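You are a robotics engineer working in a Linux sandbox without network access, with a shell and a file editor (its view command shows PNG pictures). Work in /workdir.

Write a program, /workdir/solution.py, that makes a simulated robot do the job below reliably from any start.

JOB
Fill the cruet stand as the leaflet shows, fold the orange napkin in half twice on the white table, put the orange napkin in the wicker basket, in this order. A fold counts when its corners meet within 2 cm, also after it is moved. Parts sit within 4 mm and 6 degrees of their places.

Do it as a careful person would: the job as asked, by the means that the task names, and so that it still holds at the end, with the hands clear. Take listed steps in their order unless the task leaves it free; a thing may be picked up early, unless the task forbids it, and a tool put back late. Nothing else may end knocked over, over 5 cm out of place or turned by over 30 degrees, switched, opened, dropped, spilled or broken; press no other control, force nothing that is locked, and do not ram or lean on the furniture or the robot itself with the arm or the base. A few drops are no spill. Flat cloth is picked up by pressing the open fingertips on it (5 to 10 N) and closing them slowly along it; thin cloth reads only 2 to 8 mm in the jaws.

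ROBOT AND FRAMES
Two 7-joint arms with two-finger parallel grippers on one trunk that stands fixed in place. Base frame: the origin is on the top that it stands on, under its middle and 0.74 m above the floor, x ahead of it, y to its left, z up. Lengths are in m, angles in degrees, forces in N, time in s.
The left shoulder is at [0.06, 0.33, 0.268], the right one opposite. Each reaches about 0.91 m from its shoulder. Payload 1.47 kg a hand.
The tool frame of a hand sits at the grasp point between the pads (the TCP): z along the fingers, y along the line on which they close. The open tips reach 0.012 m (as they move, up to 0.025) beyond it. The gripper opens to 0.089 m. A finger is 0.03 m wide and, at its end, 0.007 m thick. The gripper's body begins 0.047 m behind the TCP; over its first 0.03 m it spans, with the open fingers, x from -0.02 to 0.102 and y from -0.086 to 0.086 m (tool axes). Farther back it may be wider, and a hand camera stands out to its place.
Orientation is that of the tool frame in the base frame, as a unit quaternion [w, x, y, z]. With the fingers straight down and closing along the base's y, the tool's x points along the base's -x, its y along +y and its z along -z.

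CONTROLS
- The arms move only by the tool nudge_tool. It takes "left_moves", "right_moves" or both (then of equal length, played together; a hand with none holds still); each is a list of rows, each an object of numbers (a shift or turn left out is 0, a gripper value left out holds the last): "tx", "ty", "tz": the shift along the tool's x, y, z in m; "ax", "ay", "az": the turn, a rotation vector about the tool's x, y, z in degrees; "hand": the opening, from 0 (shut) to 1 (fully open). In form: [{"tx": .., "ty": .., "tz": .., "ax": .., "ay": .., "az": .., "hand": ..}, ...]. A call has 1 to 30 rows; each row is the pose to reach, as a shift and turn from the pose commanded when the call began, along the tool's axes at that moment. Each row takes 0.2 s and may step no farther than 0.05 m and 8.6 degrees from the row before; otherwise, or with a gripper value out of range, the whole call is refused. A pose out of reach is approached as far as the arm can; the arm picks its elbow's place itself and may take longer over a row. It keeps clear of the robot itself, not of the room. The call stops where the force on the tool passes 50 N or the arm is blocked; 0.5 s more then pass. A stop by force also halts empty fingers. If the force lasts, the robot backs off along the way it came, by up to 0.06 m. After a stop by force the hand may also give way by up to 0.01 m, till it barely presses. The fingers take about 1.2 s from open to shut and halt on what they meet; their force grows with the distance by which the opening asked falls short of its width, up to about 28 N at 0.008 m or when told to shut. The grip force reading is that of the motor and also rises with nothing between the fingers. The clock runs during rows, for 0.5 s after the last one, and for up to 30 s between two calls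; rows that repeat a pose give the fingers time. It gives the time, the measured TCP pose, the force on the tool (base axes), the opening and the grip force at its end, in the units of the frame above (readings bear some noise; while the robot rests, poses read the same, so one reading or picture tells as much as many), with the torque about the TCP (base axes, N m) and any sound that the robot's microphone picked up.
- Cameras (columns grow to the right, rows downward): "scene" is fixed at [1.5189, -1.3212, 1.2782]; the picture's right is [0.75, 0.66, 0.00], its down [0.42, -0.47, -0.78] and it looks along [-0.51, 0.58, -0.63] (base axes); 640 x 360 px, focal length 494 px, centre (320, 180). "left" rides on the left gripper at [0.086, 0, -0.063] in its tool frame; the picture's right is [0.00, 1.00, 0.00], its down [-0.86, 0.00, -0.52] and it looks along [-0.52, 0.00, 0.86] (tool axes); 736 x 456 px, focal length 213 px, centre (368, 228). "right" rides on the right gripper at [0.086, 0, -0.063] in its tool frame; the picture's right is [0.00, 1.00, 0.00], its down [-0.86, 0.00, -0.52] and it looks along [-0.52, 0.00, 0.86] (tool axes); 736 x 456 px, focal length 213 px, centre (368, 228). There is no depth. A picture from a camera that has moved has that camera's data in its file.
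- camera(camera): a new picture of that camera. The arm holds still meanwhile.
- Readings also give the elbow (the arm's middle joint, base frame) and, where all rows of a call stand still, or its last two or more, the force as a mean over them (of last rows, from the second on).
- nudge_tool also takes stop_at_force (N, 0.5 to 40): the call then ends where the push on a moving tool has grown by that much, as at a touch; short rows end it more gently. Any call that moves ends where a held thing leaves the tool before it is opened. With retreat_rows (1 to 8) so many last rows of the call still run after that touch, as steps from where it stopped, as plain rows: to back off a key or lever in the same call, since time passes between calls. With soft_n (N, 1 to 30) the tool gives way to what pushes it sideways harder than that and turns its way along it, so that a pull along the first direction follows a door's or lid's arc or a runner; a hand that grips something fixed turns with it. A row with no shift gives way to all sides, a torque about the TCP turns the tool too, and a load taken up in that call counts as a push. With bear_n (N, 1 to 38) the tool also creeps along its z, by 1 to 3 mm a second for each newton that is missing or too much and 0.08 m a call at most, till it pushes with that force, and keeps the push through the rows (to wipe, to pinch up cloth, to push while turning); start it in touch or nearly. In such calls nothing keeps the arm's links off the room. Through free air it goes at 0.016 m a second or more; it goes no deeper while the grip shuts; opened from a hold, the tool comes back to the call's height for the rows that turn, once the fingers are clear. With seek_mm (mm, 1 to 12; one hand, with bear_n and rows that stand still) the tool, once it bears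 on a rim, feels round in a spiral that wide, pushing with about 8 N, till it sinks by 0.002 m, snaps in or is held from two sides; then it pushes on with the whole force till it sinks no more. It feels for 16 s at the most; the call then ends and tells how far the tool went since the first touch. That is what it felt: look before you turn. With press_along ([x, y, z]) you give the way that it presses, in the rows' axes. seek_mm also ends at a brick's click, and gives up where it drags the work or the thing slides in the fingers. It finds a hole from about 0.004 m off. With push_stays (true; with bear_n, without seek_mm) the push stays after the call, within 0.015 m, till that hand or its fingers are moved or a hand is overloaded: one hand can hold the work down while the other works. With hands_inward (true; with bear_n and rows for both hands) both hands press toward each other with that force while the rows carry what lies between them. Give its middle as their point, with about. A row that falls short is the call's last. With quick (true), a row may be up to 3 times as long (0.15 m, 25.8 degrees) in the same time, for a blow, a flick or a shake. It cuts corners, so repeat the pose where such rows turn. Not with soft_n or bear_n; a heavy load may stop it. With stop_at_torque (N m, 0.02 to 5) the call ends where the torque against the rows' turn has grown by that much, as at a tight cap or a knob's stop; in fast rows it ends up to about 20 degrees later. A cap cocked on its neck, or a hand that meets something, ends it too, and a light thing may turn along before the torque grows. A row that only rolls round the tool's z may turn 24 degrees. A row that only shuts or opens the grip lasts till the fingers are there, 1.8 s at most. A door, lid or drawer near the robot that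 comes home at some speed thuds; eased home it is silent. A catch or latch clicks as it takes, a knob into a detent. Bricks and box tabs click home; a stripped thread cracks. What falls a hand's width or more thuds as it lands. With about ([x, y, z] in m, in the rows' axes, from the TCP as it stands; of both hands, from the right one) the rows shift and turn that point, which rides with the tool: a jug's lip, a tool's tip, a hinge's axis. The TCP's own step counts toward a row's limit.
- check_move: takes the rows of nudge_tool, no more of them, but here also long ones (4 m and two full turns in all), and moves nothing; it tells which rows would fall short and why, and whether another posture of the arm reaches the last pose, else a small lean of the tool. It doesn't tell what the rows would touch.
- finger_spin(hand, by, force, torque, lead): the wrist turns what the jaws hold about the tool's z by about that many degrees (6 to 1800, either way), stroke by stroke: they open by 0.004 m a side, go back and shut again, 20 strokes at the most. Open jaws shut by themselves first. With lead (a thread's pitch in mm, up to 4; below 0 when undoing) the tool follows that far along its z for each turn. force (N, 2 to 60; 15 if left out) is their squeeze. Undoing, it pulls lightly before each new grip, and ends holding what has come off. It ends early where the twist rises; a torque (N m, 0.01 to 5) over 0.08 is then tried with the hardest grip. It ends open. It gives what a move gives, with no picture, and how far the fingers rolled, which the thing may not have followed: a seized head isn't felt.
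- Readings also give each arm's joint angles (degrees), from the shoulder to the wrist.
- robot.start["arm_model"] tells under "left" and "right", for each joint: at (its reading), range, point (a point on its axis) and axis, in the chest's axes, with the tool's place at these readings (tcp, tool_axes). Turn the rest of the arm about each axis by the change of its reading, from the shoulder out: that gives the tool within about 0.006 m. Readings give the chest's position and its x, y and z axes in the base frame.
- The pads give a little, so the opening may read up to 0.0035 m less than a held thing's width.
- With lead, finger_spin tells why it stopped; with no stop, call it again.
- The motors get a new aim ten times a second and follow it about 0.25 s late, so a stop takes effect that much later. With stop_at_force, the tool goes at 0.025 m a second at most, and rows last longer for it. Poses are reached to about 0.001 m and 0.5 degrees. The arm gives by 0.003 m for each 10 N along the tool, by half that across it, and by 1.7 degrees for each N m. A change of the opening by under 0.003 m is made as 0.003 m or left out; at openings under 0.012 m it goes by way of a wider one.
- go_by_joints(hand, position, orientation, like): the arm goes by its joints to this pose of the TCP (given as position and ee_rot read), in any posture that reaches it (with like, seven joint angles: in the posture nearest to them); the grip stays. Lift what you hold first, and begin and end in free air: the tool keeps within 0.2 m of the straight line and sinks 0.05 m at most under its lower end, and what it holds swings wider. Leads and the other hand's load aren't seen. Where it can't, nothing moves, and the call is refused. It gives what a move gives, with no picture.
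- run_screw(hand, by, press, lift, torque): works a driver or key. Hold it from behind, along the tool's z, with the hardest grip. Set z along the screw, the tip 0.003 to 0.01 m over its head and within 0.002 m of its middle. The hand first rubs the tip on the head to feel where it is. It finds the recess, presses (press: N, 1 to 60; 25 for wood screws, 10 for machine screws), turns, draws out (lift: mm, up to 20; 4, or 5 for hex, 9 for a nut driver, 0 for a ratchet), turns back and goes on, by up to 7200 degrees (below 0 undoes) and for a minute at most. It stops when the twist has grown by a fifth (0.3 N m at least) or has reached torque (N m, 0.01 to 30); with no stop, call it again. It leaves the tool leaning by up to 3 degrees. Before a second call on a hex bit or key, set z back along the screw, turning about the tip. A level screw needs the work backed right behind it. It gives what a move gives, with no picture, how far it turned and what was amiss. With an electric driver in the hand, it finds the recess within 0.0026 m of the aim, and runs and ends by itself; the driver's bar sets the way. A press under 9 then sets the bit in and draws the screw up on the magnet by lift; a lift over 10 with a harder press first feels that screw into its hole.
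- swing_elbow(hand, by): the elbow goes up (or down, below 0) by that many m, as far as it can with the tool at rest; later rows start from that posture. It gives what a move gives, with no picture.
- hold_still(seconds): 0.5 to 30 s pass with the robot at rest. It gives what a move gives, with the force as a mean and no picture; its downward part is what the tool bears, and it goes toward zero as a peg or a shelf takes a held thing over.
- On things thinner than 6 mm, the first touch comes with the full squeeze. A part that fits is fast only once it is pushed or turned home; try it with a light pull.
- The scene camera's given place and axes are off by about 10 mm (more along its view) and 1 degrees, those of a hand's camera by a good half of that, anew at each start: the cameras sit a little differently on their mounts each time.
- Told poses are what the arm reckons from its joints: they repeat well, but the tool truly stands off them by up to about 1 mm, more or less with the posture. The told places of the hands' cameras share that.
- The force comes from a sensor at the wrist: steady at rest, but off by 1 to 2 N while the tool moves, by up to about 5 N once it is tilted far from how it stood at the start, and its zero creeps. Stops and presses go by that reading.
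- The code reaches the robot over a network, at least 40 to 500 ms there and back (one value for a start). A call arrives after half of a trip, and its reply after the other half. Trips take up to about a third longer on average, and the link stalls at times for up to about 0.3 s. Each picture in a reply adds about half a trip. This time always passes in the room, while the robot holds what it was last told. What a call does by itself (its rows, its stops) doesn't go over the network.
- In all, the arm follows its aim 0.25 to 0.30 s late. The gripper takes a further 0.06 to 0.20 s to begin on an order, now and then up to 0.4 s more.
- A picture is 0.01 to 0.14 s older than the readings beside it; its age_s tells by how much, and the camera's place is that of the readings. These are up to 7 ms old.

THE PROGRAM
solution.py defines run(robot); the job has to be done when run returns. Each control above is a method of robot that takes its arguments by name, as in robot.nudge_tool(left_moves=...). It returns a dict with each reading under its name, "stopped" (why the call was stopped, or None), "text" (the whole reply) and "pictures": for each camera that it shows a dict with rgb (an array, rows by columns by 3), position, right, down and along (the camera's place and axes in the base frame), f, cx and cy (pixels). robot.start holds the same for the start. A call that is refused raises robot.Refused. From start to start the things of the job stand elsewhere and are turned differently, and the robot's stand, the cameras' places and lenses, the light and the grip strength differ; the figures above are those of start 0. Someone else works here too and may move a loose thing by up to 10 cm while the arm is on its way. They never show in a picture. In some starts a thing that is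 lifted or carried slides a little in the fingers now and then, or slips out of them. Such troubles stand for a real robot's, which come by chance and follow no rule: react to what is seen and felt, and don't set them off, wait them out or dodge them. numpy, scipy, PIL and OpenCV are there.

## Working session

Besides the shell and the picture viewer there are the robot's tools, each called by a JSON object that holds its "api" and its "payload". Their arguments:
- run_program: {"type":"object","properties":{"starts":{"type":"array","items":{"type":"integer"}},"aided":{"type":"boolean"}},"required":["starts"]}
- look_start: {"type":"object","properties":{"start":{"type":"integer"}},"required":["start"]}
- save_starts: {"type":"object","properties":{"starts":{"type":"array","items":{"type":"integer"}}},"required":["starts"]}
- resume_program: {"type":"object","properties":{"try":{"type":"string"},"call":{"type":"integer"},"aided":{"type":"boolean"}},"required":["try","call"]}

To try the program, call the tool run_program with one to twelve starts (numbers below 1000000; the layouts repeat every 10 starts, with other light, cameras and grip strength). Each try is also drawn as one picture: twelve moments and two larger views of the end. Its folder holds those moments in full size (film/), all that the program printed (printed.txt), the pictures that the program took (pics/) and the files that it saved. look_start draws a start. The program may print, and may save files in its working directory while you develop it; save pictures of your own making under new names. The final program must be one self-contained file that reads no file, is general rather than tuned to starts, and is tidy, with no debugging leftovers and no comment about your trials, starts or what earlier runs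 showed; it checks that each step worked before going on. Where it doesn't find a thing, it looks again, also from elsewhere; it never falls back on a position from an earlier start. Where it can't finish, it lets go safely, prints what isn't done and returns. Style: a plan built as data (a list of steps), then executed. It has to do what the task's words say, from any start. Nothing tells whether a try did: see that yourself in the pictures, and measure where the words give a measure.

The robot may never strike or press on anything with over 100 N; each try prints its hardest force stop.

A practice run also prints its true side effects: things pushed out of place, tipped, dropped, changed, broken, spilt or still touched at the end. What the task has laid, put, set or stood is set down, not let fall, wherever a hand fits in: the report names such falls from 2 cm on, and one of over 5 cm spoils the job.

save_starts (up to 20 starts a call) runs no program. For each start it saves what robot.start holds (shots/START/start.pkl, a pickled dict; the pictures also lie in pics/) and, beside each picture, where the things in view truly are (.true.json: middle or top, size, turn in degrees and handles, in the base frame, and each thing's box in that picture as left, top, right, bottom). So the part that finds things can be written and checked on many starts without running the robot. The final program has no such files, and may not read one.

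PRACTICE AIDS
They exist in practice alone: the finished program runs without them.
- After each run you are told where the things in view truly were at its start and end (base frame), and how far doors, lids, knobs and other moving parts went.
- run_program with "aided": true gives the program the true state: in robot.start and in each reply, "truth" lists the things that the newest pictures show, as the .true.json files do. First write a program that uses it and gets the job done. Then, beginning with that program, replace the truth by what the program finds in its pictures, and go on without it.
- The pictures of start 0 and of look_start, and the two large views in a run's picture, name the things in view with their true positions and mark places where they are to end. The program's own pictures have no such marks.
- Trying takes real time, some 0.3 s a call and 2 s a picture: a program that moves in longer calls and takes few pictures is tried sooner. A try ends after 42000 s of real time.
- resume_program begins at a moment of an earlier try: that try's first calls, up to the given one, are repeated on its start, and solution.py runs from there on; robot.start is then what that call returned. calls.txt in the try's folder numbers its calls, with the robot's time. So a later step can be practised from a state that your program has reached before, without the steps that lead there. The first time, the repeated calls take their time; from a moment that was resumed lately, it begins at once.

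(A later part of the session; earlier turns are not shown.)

```bash
cd /workdir && ls -la . src dev runs
```

```text
.:
total 68
drwxr-xr-x   9 agent agent  4096 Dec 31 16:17 .
drwxr-xr-x  22 root  root   4096 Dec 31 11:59 ..
drwxr-xr-x   2 agent agent  4096 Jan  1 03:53 dev
drwxr-xr-x   2 agent agent  4096 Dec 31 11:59 pics
drwxr-xr-x 155 agent agent  4096 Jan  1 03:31 runs
drwxr-xr-x  22 agent agent  4096 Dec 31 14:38 shots
-rw-r--r--   1 agent agent 21588 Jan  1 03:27 solution.py
drwxr-xr-x   2 agent agent  4096 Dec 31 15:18 src
drwxr-xr-x   3 agent agent  4096 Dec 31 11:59 start0
drwxr-xr-x   2 agent agent  4096 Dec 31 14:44 view

dev:
total 264
drwxr-xr-x 2 agent agent  4096 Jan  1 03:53 .
drwxr-xr-x 9 agent agent  4096 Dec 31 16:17 ..
-rw-r--r-- 1 agent agent  2303 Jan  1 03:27 collide.py
-rw-r--r-- 1 agent agent   620 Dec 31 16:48 crop.py
-rw-r--r-- 1 agent agent   983 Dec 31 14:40 e1.py
-rw-r--r-- 1 agent agent 12147 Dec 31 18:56 e10.py
-rw-r--r-- 1 agent agent 11710 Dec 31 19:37 e11.py
-rw-r--r-- 1 agent agent  9379 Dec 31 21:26 e12.py
-rw-r--r-- 1 agent agent 10409 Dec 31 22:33 e13.py
-rw-r--r-- 1 agent agent 11050 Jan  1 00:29 e14.py
-rw-r--r-- 1 agent agent  8093 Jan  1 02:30 e15.py
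-rw-r--r-- 1 agent agent 10514 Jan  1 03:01 e16.py
-rw-r--r-- 1 agent agent 10651 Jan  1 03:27 e17.py
-rw-r--r-- 1 agent agent  2077 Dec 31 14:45 e2.py
-rw-r--r-- 1 agent agent  2773 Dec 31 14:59 e3.py
-rw-r--r-- 1 agent agent  1414 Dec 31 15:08 e4.py
-rw-r--r-- 1 agent agent  4027 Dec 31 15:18 e5.py
-rw-r--r-- 1 agent agent  6610 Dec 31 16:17 e6.py
-rw-r--r-- 1 agent agent  6192 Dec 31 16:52 e7.py
-rw-r--r-- 1 agent agent  7826 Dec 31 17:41 e8.py
-rw-r--r-- 1 agent agent  7576 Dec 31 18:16 e9.py
-rw-r--r-- 1 agent agent  1108 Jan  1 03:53 f1.py
-rw-r--r-- 1 agent agent  3504 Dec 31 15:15 fitgeo.py
-rw-r--r-- 1 agent agent   971 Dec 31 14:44 geo.py
-rw-r--r-- 1 agent agent   176 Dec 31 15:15 he0.npy
-rw-r--r-- 1 agent agent  1311 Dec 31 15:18 hooks.py
-rw-r--r-- 1 agent agent   758 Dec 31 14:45 keys.py
-rw-r--r-- 1 agent agent  2747 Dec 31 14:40 lib0.py
-rw-r--r-- 1 agent agent  3171 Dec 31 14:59 lib1.py
-rw-r--r-- 1 agent agent   572 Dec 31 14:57 m1.py
-rw-r--r-- 1 agent agent  1930 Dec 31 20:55 mock.py
-rw-r--r-- 1 agent agent  1131 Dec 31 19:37 mock11.py
-rw-r--r-- 1 agent agent  1724 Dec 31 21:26 mock12.py
-rw-r--r-- 1 agent agent  1742 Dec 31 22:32 mock13.py
-rw-r--r-- 1 agent agent  1894 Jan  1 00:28 mock14.py
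-rw-r--r-- 1 agent agent  1821 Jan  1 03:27 mock16.py
-rw-r--r-- 1 agent agent  1003 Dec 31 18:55 mock8.py
-rw-r--r-- 1 agent agent   310 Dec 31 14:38 mont.py
-rw-r--r-- 1 agent agent   328 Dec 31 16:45 own.py
-rw-r--r-- 1 agent agent   935 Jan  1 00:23 pairs.py
-rw-r--r-- 1 agent agent  1194 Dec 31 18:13 rect.py
-rw-r--r-- 1 agent agent   424 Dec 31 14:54 show.py
-rw-r--r-- 1 agent agent   554 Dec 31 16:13 sv.py
-rw-r--r-- 1 agent agent   566 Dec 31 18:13 tags.py
-rw-r--r-- 1 agent agent   289 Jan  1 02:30 v15.py
-rw-r--r-- 1 agent agent   647 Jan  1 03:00 v16.py
-rw-r--r-- 1 agent agent   641 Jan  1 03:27 v17.py

runs:
total 620
drwxr-xr-x 155 agent agent 4096 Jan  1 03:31 .
drwxr-xr-x   9 agent agent 4096 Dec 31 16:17 ..
drwxr-xr-x   3 agent agent 4096 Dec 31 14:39 002_start3
drwxr-xr-x   4 agent agent 4096 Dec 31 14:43 003_start0
drwxr-xr-x   4 agent agent 4096 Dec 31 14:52 004_start0
drwxr-xr-x   4 agent agent 4096 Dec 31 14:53 004_start10
drwxr-xr-x   4 agent agent 4096 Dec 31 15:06 005_start0
drwxr-xr-x   4 agent agent 4096 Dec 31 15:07 005_start10
drwxr-xr-x   4 agent agent 4096 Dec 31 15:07 005_start5
drwxr-xr-x   4 agent agent 4096 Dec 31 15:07 005_start7
drwxr-xr-x   4 agent agent 4096 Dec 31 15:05 005_start8
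drwxr-xr-x   4 agent agent 4096 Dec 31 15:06 005_start9
drwxr-xr-x   4 agent agent 4096 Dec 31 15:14 006_start0
drwxr-xr-x   4 agent agent 4096 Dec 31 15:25 007_start1
drwxr-xr-x   4 agent agent 4096 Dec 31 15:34 007_start16
drwxr-xr-x   4 agent agent 4096 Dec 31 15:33 007_start2
drwxr-xr-x   4 agent agent 4096 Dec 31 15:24 007_start3
drwxr-xr-x   4 agent agent 4096 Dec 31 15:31 007_start4
drwxr-xr-x   4 agent agent 4096 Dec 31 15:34 007_start8
drwxr-xr-x   4 agent agent 4096 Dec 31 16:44 008_start1
drwxr-xr-x   4 agent agent 4096 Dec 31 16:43 008_start16
drwxr-xr-x   4 agent agent 4096 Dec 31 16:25 008_start17
drwxr-xr-x   4 agent agent 4096 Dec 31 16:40 008_start2
drwxr-xr-x   4 agent agent 4096 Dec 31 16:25 008_start5
drwxr-xr-x   4 agent agent 4096 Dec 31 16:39 008_start6
drwxr-xr-x   4 agent agent 4096 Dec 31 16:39 008_start7
drwxr-xr-x   4 agent agent 4096 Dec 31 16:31 008_start9
drwxr-xr-x   4 agent agent 4096 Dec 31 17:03 009_start1
drwxr-xr-x   4 agent agent 4096 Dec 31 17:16 009_start10
drwxr-xr-x   4 agent agent 4096 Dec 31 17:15 009_start12
drwxr-xr-x   4 agent agent 4096 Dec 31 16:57 009_start16
drwxr-xr-x   4 agent agent 4096 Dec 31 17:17 009_start17
drwxr-xr-x   4 agent agent 4096 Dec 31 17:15 009_start2
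drwxr-xr-x   4 agent agent 4096 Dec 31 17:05 009_start5
drwxr-xr-x   4 agent agent 4096 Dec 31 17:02 009_start6
drwxr-xr-x   4 agent agent 4096 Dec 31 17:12 009_start7
drwxr-xr-x   4 agent agent 4096 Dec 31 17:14 009_start9
drwxr-xr-x   4 agent agent 4096 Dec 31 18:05 010_start0
drwxr-xr-x   4 agent agent 4096 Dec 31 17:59 010_start1
drwxr-xr-x   4 agent agent 4096 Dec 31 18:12 010_start2
drwxr-xr-x   4 agent agent 4096 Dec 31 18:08 010_start3
drwxr-xr-x   4 agent agent 4096 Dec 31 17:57 010_start4
drwxr-xr-x   4 agent agent 4096 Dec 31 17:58 010_start5
drwxr-xr-x   4 agent agent 4096 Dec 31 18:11 010_start6
drwxr-xr-x   4 agent agent 4096 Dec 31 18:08 010_start7
drwxr-xr-x   4 agent agent 4096 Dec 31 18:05 010_start8
drwxr-xr-x   4 agent agent 4096 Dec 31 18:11 010_start9
drwxr-xr-x   4 agent agent 4096 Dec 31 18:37 011_start0
drwxr-xr-x   4 agent agent 4096 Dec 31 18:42 011_start1
drwxr-xr-x   4 agent agent 4096 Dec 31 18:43 011_start10
drwxr-xr-x   4 agent agent 4096 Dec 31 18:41 011_start12
drwxr-xr-x   4 agent agent 4096 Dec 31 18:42 011_start2
drwxr-xr-x   4 agent agent 4096 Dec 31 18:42 011_start3
drwxr-xr-x   4 agent agent 4096 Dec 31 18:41 011_start4
drwxr-xr-x   4 agent agent 4096 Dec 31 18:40 011_start5
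drwxr-xr-x   4 agent agent 4096 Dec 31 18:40 011_start6
drwxr-xr-x   4 agent agent 4096 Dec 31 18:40 011_start7
drwxr-xr-x   4 agent agent 4096 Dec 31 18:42 011_start8
drwxr-xr-x   4 agent agent 4096 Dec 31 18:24 011_start9
drwxr-xr-x   4 agent agent 4096 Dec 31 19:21 012_start0
drwxr-xr-x   4 agent agent 4096 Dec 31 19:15 012_start1
drwxr-xr-x   4 agent agent 4096 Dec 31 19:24 012_start10
drwxr-xr-x   4 agent agent 4096 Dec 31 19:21 012_start12
drwxr-xr-x   4 agent agent 4096 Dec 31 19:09 012_start2
drwxr-xr-x   4 agent agent 4096 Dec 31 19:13 012_start3
drwxr-xr-x   4 agent agent 4096 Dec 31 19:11 012_start4
drwxr-xr-x   4 agent agent 4096 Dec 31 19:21 012_start5
drwxr-xr-x   4 agent agent 4096 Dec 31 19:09 012_start6
drwxr-xr-x   4 agent agent 4096 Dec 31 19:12 012_start7
drwxr-xr-x   4 agent agent 4096 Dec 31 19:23 012_start8
drwxr-xr-x   4 agent agent 4096 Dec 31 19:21 012_start9
drwxr-xr-x   4 agent agent 4096 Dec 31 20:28 013_start0
drwxr-xr-x   4 agent agent 4096 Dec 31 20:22 013_start1
drwxr-xr-x   4 agent agent 4096 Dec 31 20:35 013_start10
drwxr-xr-x   4 agent agent 4096 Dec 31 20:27 013_start12
drwxr-xr-x   4 agent agent 4096 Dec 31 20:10 013_start2
drwxr-xr-x   4 agent agent 4096 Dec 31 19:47 013_start3
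drwxr-xr-x   4 agent agent 4096 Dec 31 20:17 013_start4
drwxr-xr-x   4 agent agent 4096 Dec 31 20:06 013_start5
drwxr-xr-x   4 agent agent 4096 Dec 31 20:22 013_start6
drwxr-xr-x   4 agent agent 4096 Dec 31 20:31 013_start7
drwxr-xr-x   4 agent agent 4096 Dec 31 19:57 013_start8
drwxr-xr-x   4 agent agent 4096 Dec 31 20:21 013_start9
drwxr-xr-x   4 agent agent 4096 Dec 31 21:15 014_start0
drwxr-xr-x   4 agent agent 4096 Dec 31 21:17 014_start1
drwxr-xr-x   4 agent agent 4096 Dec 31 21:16 014_start10
drwxr-xr-x   4 agent agent 4096 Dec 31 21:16 014_start12
drwxr-xr-x   4 agent agent 4096 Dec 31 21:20 014_start2
drwxr-xr-x   4 agent agent 4096 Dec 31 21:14 014_start3
drwxr-xr-x   4 agent agent 4096 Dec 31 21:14 014_start4
drwxr-xr-x   4 agent agent 4096 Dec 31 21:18 014_start5
drwxr-xr-x   4 agent agent 4096 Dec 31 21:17 014_start6
drwxr-xr-x   4 agent agent 4096 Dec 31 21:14 014_start7
drwxr-xr-x   4 agent agent 4096 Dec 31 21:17 014_start8
drwxr-xr-x   4 agent agent 4096 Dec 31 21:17 014_start9
drwxr-xr-x   4 agent agent 4096 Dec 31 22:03 015_start0
drwxr-xr-x   4 agent agent 4096 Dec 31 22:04 015_start1
drwxr-xr-x   4 agent agent 4096 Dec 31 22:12 015_start10
drwxr-xr-x   4 agent agent 4096 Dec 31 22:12 015_start2
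drwxr-xr-x   4 agent agent 4096 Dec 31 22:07 015_start3
drwxr-xr-x   4 agent agent 4096 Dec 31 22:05 015_start4
drwxr-xr-x   4 agent agent 4096 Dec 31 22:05 015_start5
drwxr-xr-x   4 agent agent 4096 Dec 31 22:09 015_start6
drwxr-xr-x   4 agent agent 4096 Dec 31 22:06 015_start7
drwxr-xr-x   4 agent agent 4096 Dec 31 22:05 015_start9
drwxr-xr-x   4 agent agent 4096 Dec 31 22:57 016_start0
drwxr-xr-x   4 agent agent 4096 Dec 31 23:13 016_start1
drwxr-xr-x   4 agent agent 4096 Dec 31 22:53 016_start10
drwxr-xr-x   4 agent agent 4096 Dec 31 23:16 016_start12
drwxr-xr-x   4 agent agent 4096 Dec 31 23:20 016_start16
drwxr-xr-x   4 agent agent 4096 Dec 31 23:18 016_start2
drwxr-xr-x   4 agent agent 4096 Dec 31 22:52 016_start4
drwxr-xr-x   4 agent agent 4096 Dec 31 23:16 016_start5
drwxr-xr-x   4 agent agent 4096 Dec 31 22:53 016_start6
drwxr-xr-x   4 agent agent 4096 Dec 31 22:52 016_start7
drwxr-xr-x   4 agent agent 4096 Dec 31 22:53 016_start8
drwxr-xr-x   4 agent agent 4096 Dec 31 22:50 016_start9
drwxr-xr-x   4 agent agent 4096 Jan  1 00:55 017_start0
drwxr-xr-x   4 agent agent 4096 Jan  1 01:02 017_start1
drwxr-xr-x   4 agent agent 4096 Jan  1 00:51 017_start10
drwxr-xr-x   4 agent agent 4096 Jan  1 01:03 017_start12
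drwxr-xr-x   4 agent agent 4096 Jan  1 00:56 017_start2
drwxr-xr-x   4 agent agent 4096 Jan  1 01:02 017_start3
drwxr-xr-x   4 agent agent 4096 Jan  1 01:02 017_start4
drwxr-xr-x   4 agent agent 4096 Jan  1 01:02 017_start5
drwxr-xr-x   4 agent agent 4096 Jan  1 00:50 017_start6
drwxr-xr-x   4 agent agent 4096 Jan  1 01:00 017_start7
drwxr-xr-x   4 agent agent 4096 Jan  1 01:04 017_start8
drwxr-xr-x   4 agent agent 4096 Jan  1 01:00 017_start9
drwxr-xr-x   4 agent agent 4096 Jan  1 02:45 018_start4
drwxr-xr-x   4 agent agent 4096 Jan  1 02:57 019_start7
drwxr-xr-x   4 agent agent 4096 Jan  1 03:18 020_start0
drwxr-xr-x   4 agent agent 4096 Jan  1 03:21 020_start1
drwxr-xr-x   4 agent agent 4096 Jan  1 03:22 020_start10
drwxr-xr-x   4 agent agent 4096 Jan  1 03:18 020_start12
drwxr-xr-x   4 agent agent 4096 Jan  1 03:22 020_start2
drwxr-xr-x   4 agent agent 4096 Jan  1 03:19 020_start3
drwxr-xr-x   4 agent agent 4096 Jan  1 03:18 020_start4
drwxr-xr-x   4 agent agent 4096 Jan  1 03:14 020_start5
drwxr-xr-x   4 agent agent 4096 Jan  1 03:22 020_start6
drwxr-xr-x   4 agent agent 4096 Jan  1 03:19 020_start7
drwxr-xr-x   4 agent agent 4096 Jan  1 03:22 020_start8
drwxr-xr-x   4 agent agent 4096 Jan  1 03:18 020_start9
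drwxr-xr-x   4 agent agent 4096 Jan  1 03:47 021_start0
drwxr-xr-x   4 agent agent 4096 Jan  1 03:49 021_start1
drwxr-xr-x   4 agent agent 4096 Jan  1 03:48 021_start10
drwxr-xr-x   4 agent agent 4096 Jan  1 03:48 021_start12
drwxr-xr-x   4 agent agent 4096 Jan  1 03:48 021_start2
drwxr-xr-x   4 agent agent 4096 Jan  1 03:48 021_start3
drwxr-xr-x   4 agent agent 4096 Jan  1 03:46 021_start4
drwxr-xr-x   4 agent agent 4096 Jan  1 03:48 021_start5
drwxr-xr-x   4 agent agent 4096 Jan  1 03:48 021_start6
drwxr-xr-x   4 agent agent 4096 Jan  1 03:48 021_start7
drwxr-xr-x   4 agent agent 4096 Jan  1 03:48 021_start8
drwxr-xr-x   4 agent agent 4096 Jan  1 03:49 021_start9

src:
total 20
drwxr-xr-x 2 agent agent 4096 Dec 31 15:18 .
drwxr-xr-x 9 agent agent 4096 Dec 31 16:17 ..
-rw-r--r-- 1 agent agent 8227 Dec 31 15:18 a_base.py
```

```bash
cd /workdir && cat src/a_base.py
```

```text
import itertools
from collections import namedtuple

import cv2
import numpy as np
from scipy import ndimage
from scipy.optimize import least_squares
from scipy.spatial.transform import Rotation

# ------------------------------------------------------------------ the robot

HANDS = ("left", "right")
SHOULDER = {"left": np.array([0.06, 0.33, 0.268]), "right": np.array([0.06, -0.33, 0.268])}
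FULL_OPENING = 0.089
TIP = 0.025                  # how far nearly shut fingertips reach beyond the TCP
WRIST_BACK, WRIST_SIDE = 0.247, 0.076
UPPER_ARM, FOREARM = 0.2977, 0.3511
LEAST_ARM_RISE = 20.0        # the elbow stays this far up, to pass over the leaflet
UP = np.array([0.0, 0.0, 1.0])

Pose = namedtuple("Pose", "p R")


class Trouble(Exception):
    """A step did not work out."""


class Slipped(Trouble):
    """A held thing left the fingers."""


def heading(degrees):
    return np.array([np.cos(np.radians(degrees)), np.sin(np.radians(degrees))])


def bearing(v):
    return float(np.degrees(np.arctan2(v[1], v[0])))


def wrap(degrees):
    return (degrees + 180.0) % 360.0 - 180.0


def unit(v):
    return v / (np.linalg.norm(v, axis=-1, keepdims=True) + 1e-12)


def spin(degrees):
    return Rotation.from_euler("z", degrees, degrees=True).as_matrix()


def tip_over(lean):
    """The turn that tips the vertical toward the level vector lean (its length in degrees)."""
    return Rotation.from_rotvec([-lean[1], lean[0], 0.0], degrees=True).as_matrix()


def attitude(camera_side, lean=(0.0, 0.0)):
    """Fingers down, the camera toward the bearing camera_side, the wrist leaning by lean."""
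    return tip_over(lean) @ spin(camera_side) @ np.diag([1.0, -1.0, -1.0])


def lean_of(axis):
    """The lean of an upward axis, as tip_over takes it."""
    return unit(axis[:2]) * np.degrees(np.arccos(np.clip(axis[2], -1, 1)))


def side_and_lean(R):
    lean = lean_of(-R[:, 2])
    return bearing(tip_over(lean).T @ R[:, 0]), lean


def at_tip(point, R):
    return Pose(np.asarray(point, float) - TIP * R[:, 2], R)


def tip_of(pose):
    return pose.p + TIP * pose.R[:, 2]


def shifted(pose, by):
    return Pose(pose.p + by, pose.R)


def within_reach(hand, pose, least_rise=LEAST_ARM_RISE):
    """Whether the arm holds the pose with its elbow well up and not folded tight."""
    z = pose.R[:, 2]
    flange = pose.p - WRIST_BACK * z - SHOULDER[hand]
    wrist = flange - WRIST_SIDE * unit(flange - (flange @ z) * z)
    d = np.linalg.norm(wrist)
    if not 0.17 < d < 0.635:
        return False
    bend = np.arccos((UPPER_ARM ** 2 + d ** 2 - FOREARM ** 2) / (2 * UPPER_ARM * d))
    return np.degrees(bend + np.arcsin(wrist[2] / d)) >= least_rise


def between(a, b, count):
    turn = Rotation.from_matrix(a.R.T @ b.R).as_rotvec()
    return [Pose(a.p + (b.p - a.p) * k / count,
                 a.R @ Rotation.from_rotvec(turn * k / count).as_matrix())
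            for k in range(1, count + 1)]


def rows_needed(a, b, step):
    angle = np.degrees(Rotation.from_matrix(a.R.T @ b.R).magnitude())
    return max(1, int(np.ceil(max(np.linalg.norm(b.p - a.p) / step, angle / 8.0))))


class Arms:
    """The robot's controls, in terms of poses in the base frame."""

    def __init__(self, robot):
        self.robot = robot
        self.state = dict(robot.start)

    def call(self, control, **arguments):
        try:
            reply = getattr(self.robot, control)(**arguments)
        except self.robot.Refused as refusal:
            raise Trouble(f"{control} was refused: {refusal}")
        self.state.update(reply)
        return reply

    def pose(self, hand):
        w, x, y, z = self.state[hand + "_ee_rot"]
        return Pose(np.array(self.state[hand + "_position"], float),
                    Rotation.from_quat([x, y, z, w]).as_matrix())

    def opening(self, hand):
        return self.state[hand + "_opening"]

    def force(self, hand):
        return np.array(self.state[hand + "_wrist_force"], float)

    def _row(self, hand, goal, opening):
        now = self.pose(hand)
        shift = now.R.T @ (goal.p - now.p)
        turn = Rotation.from_matrix(now.R.T @ goal.R).as_rotvec(degrees=True)
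        row = dict(zip(("tx", "ty", "tz", "ax", "ay", "az"), map(float, (*shift, *turn))))
        if opening is not None:
            row["hand"] = min(1.0, opening / FULL_OPENING)
        return row

    def follow(self, waypoints, step=0.04, opening=None, **options):
        """Lead the hands together through waypoints, each a dict of hand: Pose.

        Returns whether a touch that was asked for (stop_at_force) ended the move.
        """
        last = {hand: self.pose(hand) for hand in waypoints[0]}
        path = []
        for waypoint in waypoints:
            count = max(rows_needed(last[h], waypoint[h], step) for h in last)
            legs = {h: between(last[h], waypoint[h], count) for h in last}
            path += [{h: legs[h][k] for h in last} for k in range(count)]
            last = waypoint
        for part in np.array_split(np.arange(len(path)), -(-len(path) // 20)):
            moves = {h + "_moves": [self._row(h, path[k][h], opening) for k in part] for h in last}
            stopped = self.call("nudge_tool", **moves, **options)["stopped"]
            if stopped and "left the tool" in stopped:
                raise Slipped(stopped)
            if stopped and "as was asked" in stopped:
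                return True
            if stopped:
                raise Trouble(stopped)
        for hand, goal in last.items():
            if np.linalg.norm(self.pose(hand).p - goal.p) > 0.015:
                raise Trouble(f"the {hand} hand fell short of its goal")
        return False

    def move(self, hand, *poses, **options):
        return self.follow([{hand: pose} for pose in poses], **options)

    def arc(self, hand, goal, count=8):
        """Poses from here to goal that turn the hand the way round that its wrist joint allows."""
        now = self.pose(hand)
        (side0, lean0), (side1, lean1) = side_and_lean(now.R), side_and_lean(goal.R)
        out0, out1 = (bearing(pose.p - SHOULDER[hand]) for pose in (now, goal))
        joint = self.state[hand + "_joint angles"][6] * (1 if hand == "left" else -1)
        rough = wrap(side1 - out1) - joint + out1 - out0
        turn = rough + wrap(side1 - side0 - rough)
        return [Pose(now.p + (goal.p - now.p) * t, attitude(side0 + turn * t, lean0 + (lean1 - lean0) * t))
                for t in np.arange(1, count + 1) / count]

    def grip(self, hands, opening):
        row = {"hand": min(1.0, opening / FULL_OPENING)}
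        self.call("nudge_tool", **{hand + "_moves": [row] for hand in hands})

    def raise_elbow(self, hand):
        """Swing the elbow back up if it has wandered to one side."""
        elbow = np.array(self.state[hand + "_elbow"]) - SHOULDER[hand]
        pose = self.pose(hand)
        out = unit((pose.p - WRIST_BACK * pose.R[:, 2] - SHOULDER[hand])[:2])
        if abs(out[0] * elbow[1] - out[1] * elbow[0]) > 0.25 * abs(elbow[2]):
            self.call("swing_elbow", hand=hand, by=0.15)


# ------------------------------------------------------------------ the things

Kind = namedtuple("Kind", "outline radius height grasp grasp_width")
BOTTLE = Kind(((0.0, 0.0225), (0.062, 0.0225), (0.086, 0.0095), (0.1, 0.0092), (0.1, 0.0105),
               (0.108, 0.0105), (0.113, 0.003), (0.128, 0.0025)), 0.0225, 0.128, 0.102, 0.021)
SHAKER = Kind(((0.0, 0.016), (0.059, 0.016), (0.064, 0.01), (0.066, 0.002)), 0.016, 0.066, 0.045, 0.032)
CUP = Kind(((0.0, 0.016), (0.043, 0.016), (0.043, 0.012), (0.066, 0.012)), 0.016, 0.066, 0.039, 0.032)
PAD = 0.013                  # the grasp height of a cruet lies this far beyond the TCP

# The stand in its own frame: x from the handle toward the small rings.
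BOARD_HALF, BOARD_TOP, RING_TOP = np.array([0.0678, 0.1097]), 0.012, 0.0317
RINGS = ([(-0.0236, 0.072 * k, 0.0252) for k in (-1, 0, 1)]
         + [(0.0424, 0.056 * k, 0.0187) for k in (-1.5, -0.5, 0.5, 1.5)])
HANDLE = np.array([(-0.063, y, z) for y, z in ((-0.036, 0.012), (-0.036, 0.143), (-0.03, 0.155), (-0.018, 0.16),
                                               (0.018, 0.16), (0.03, 0.155), (0.036, 0.143), (0.036, 0.012))])
TRAY_FLOOR = 0.004
```

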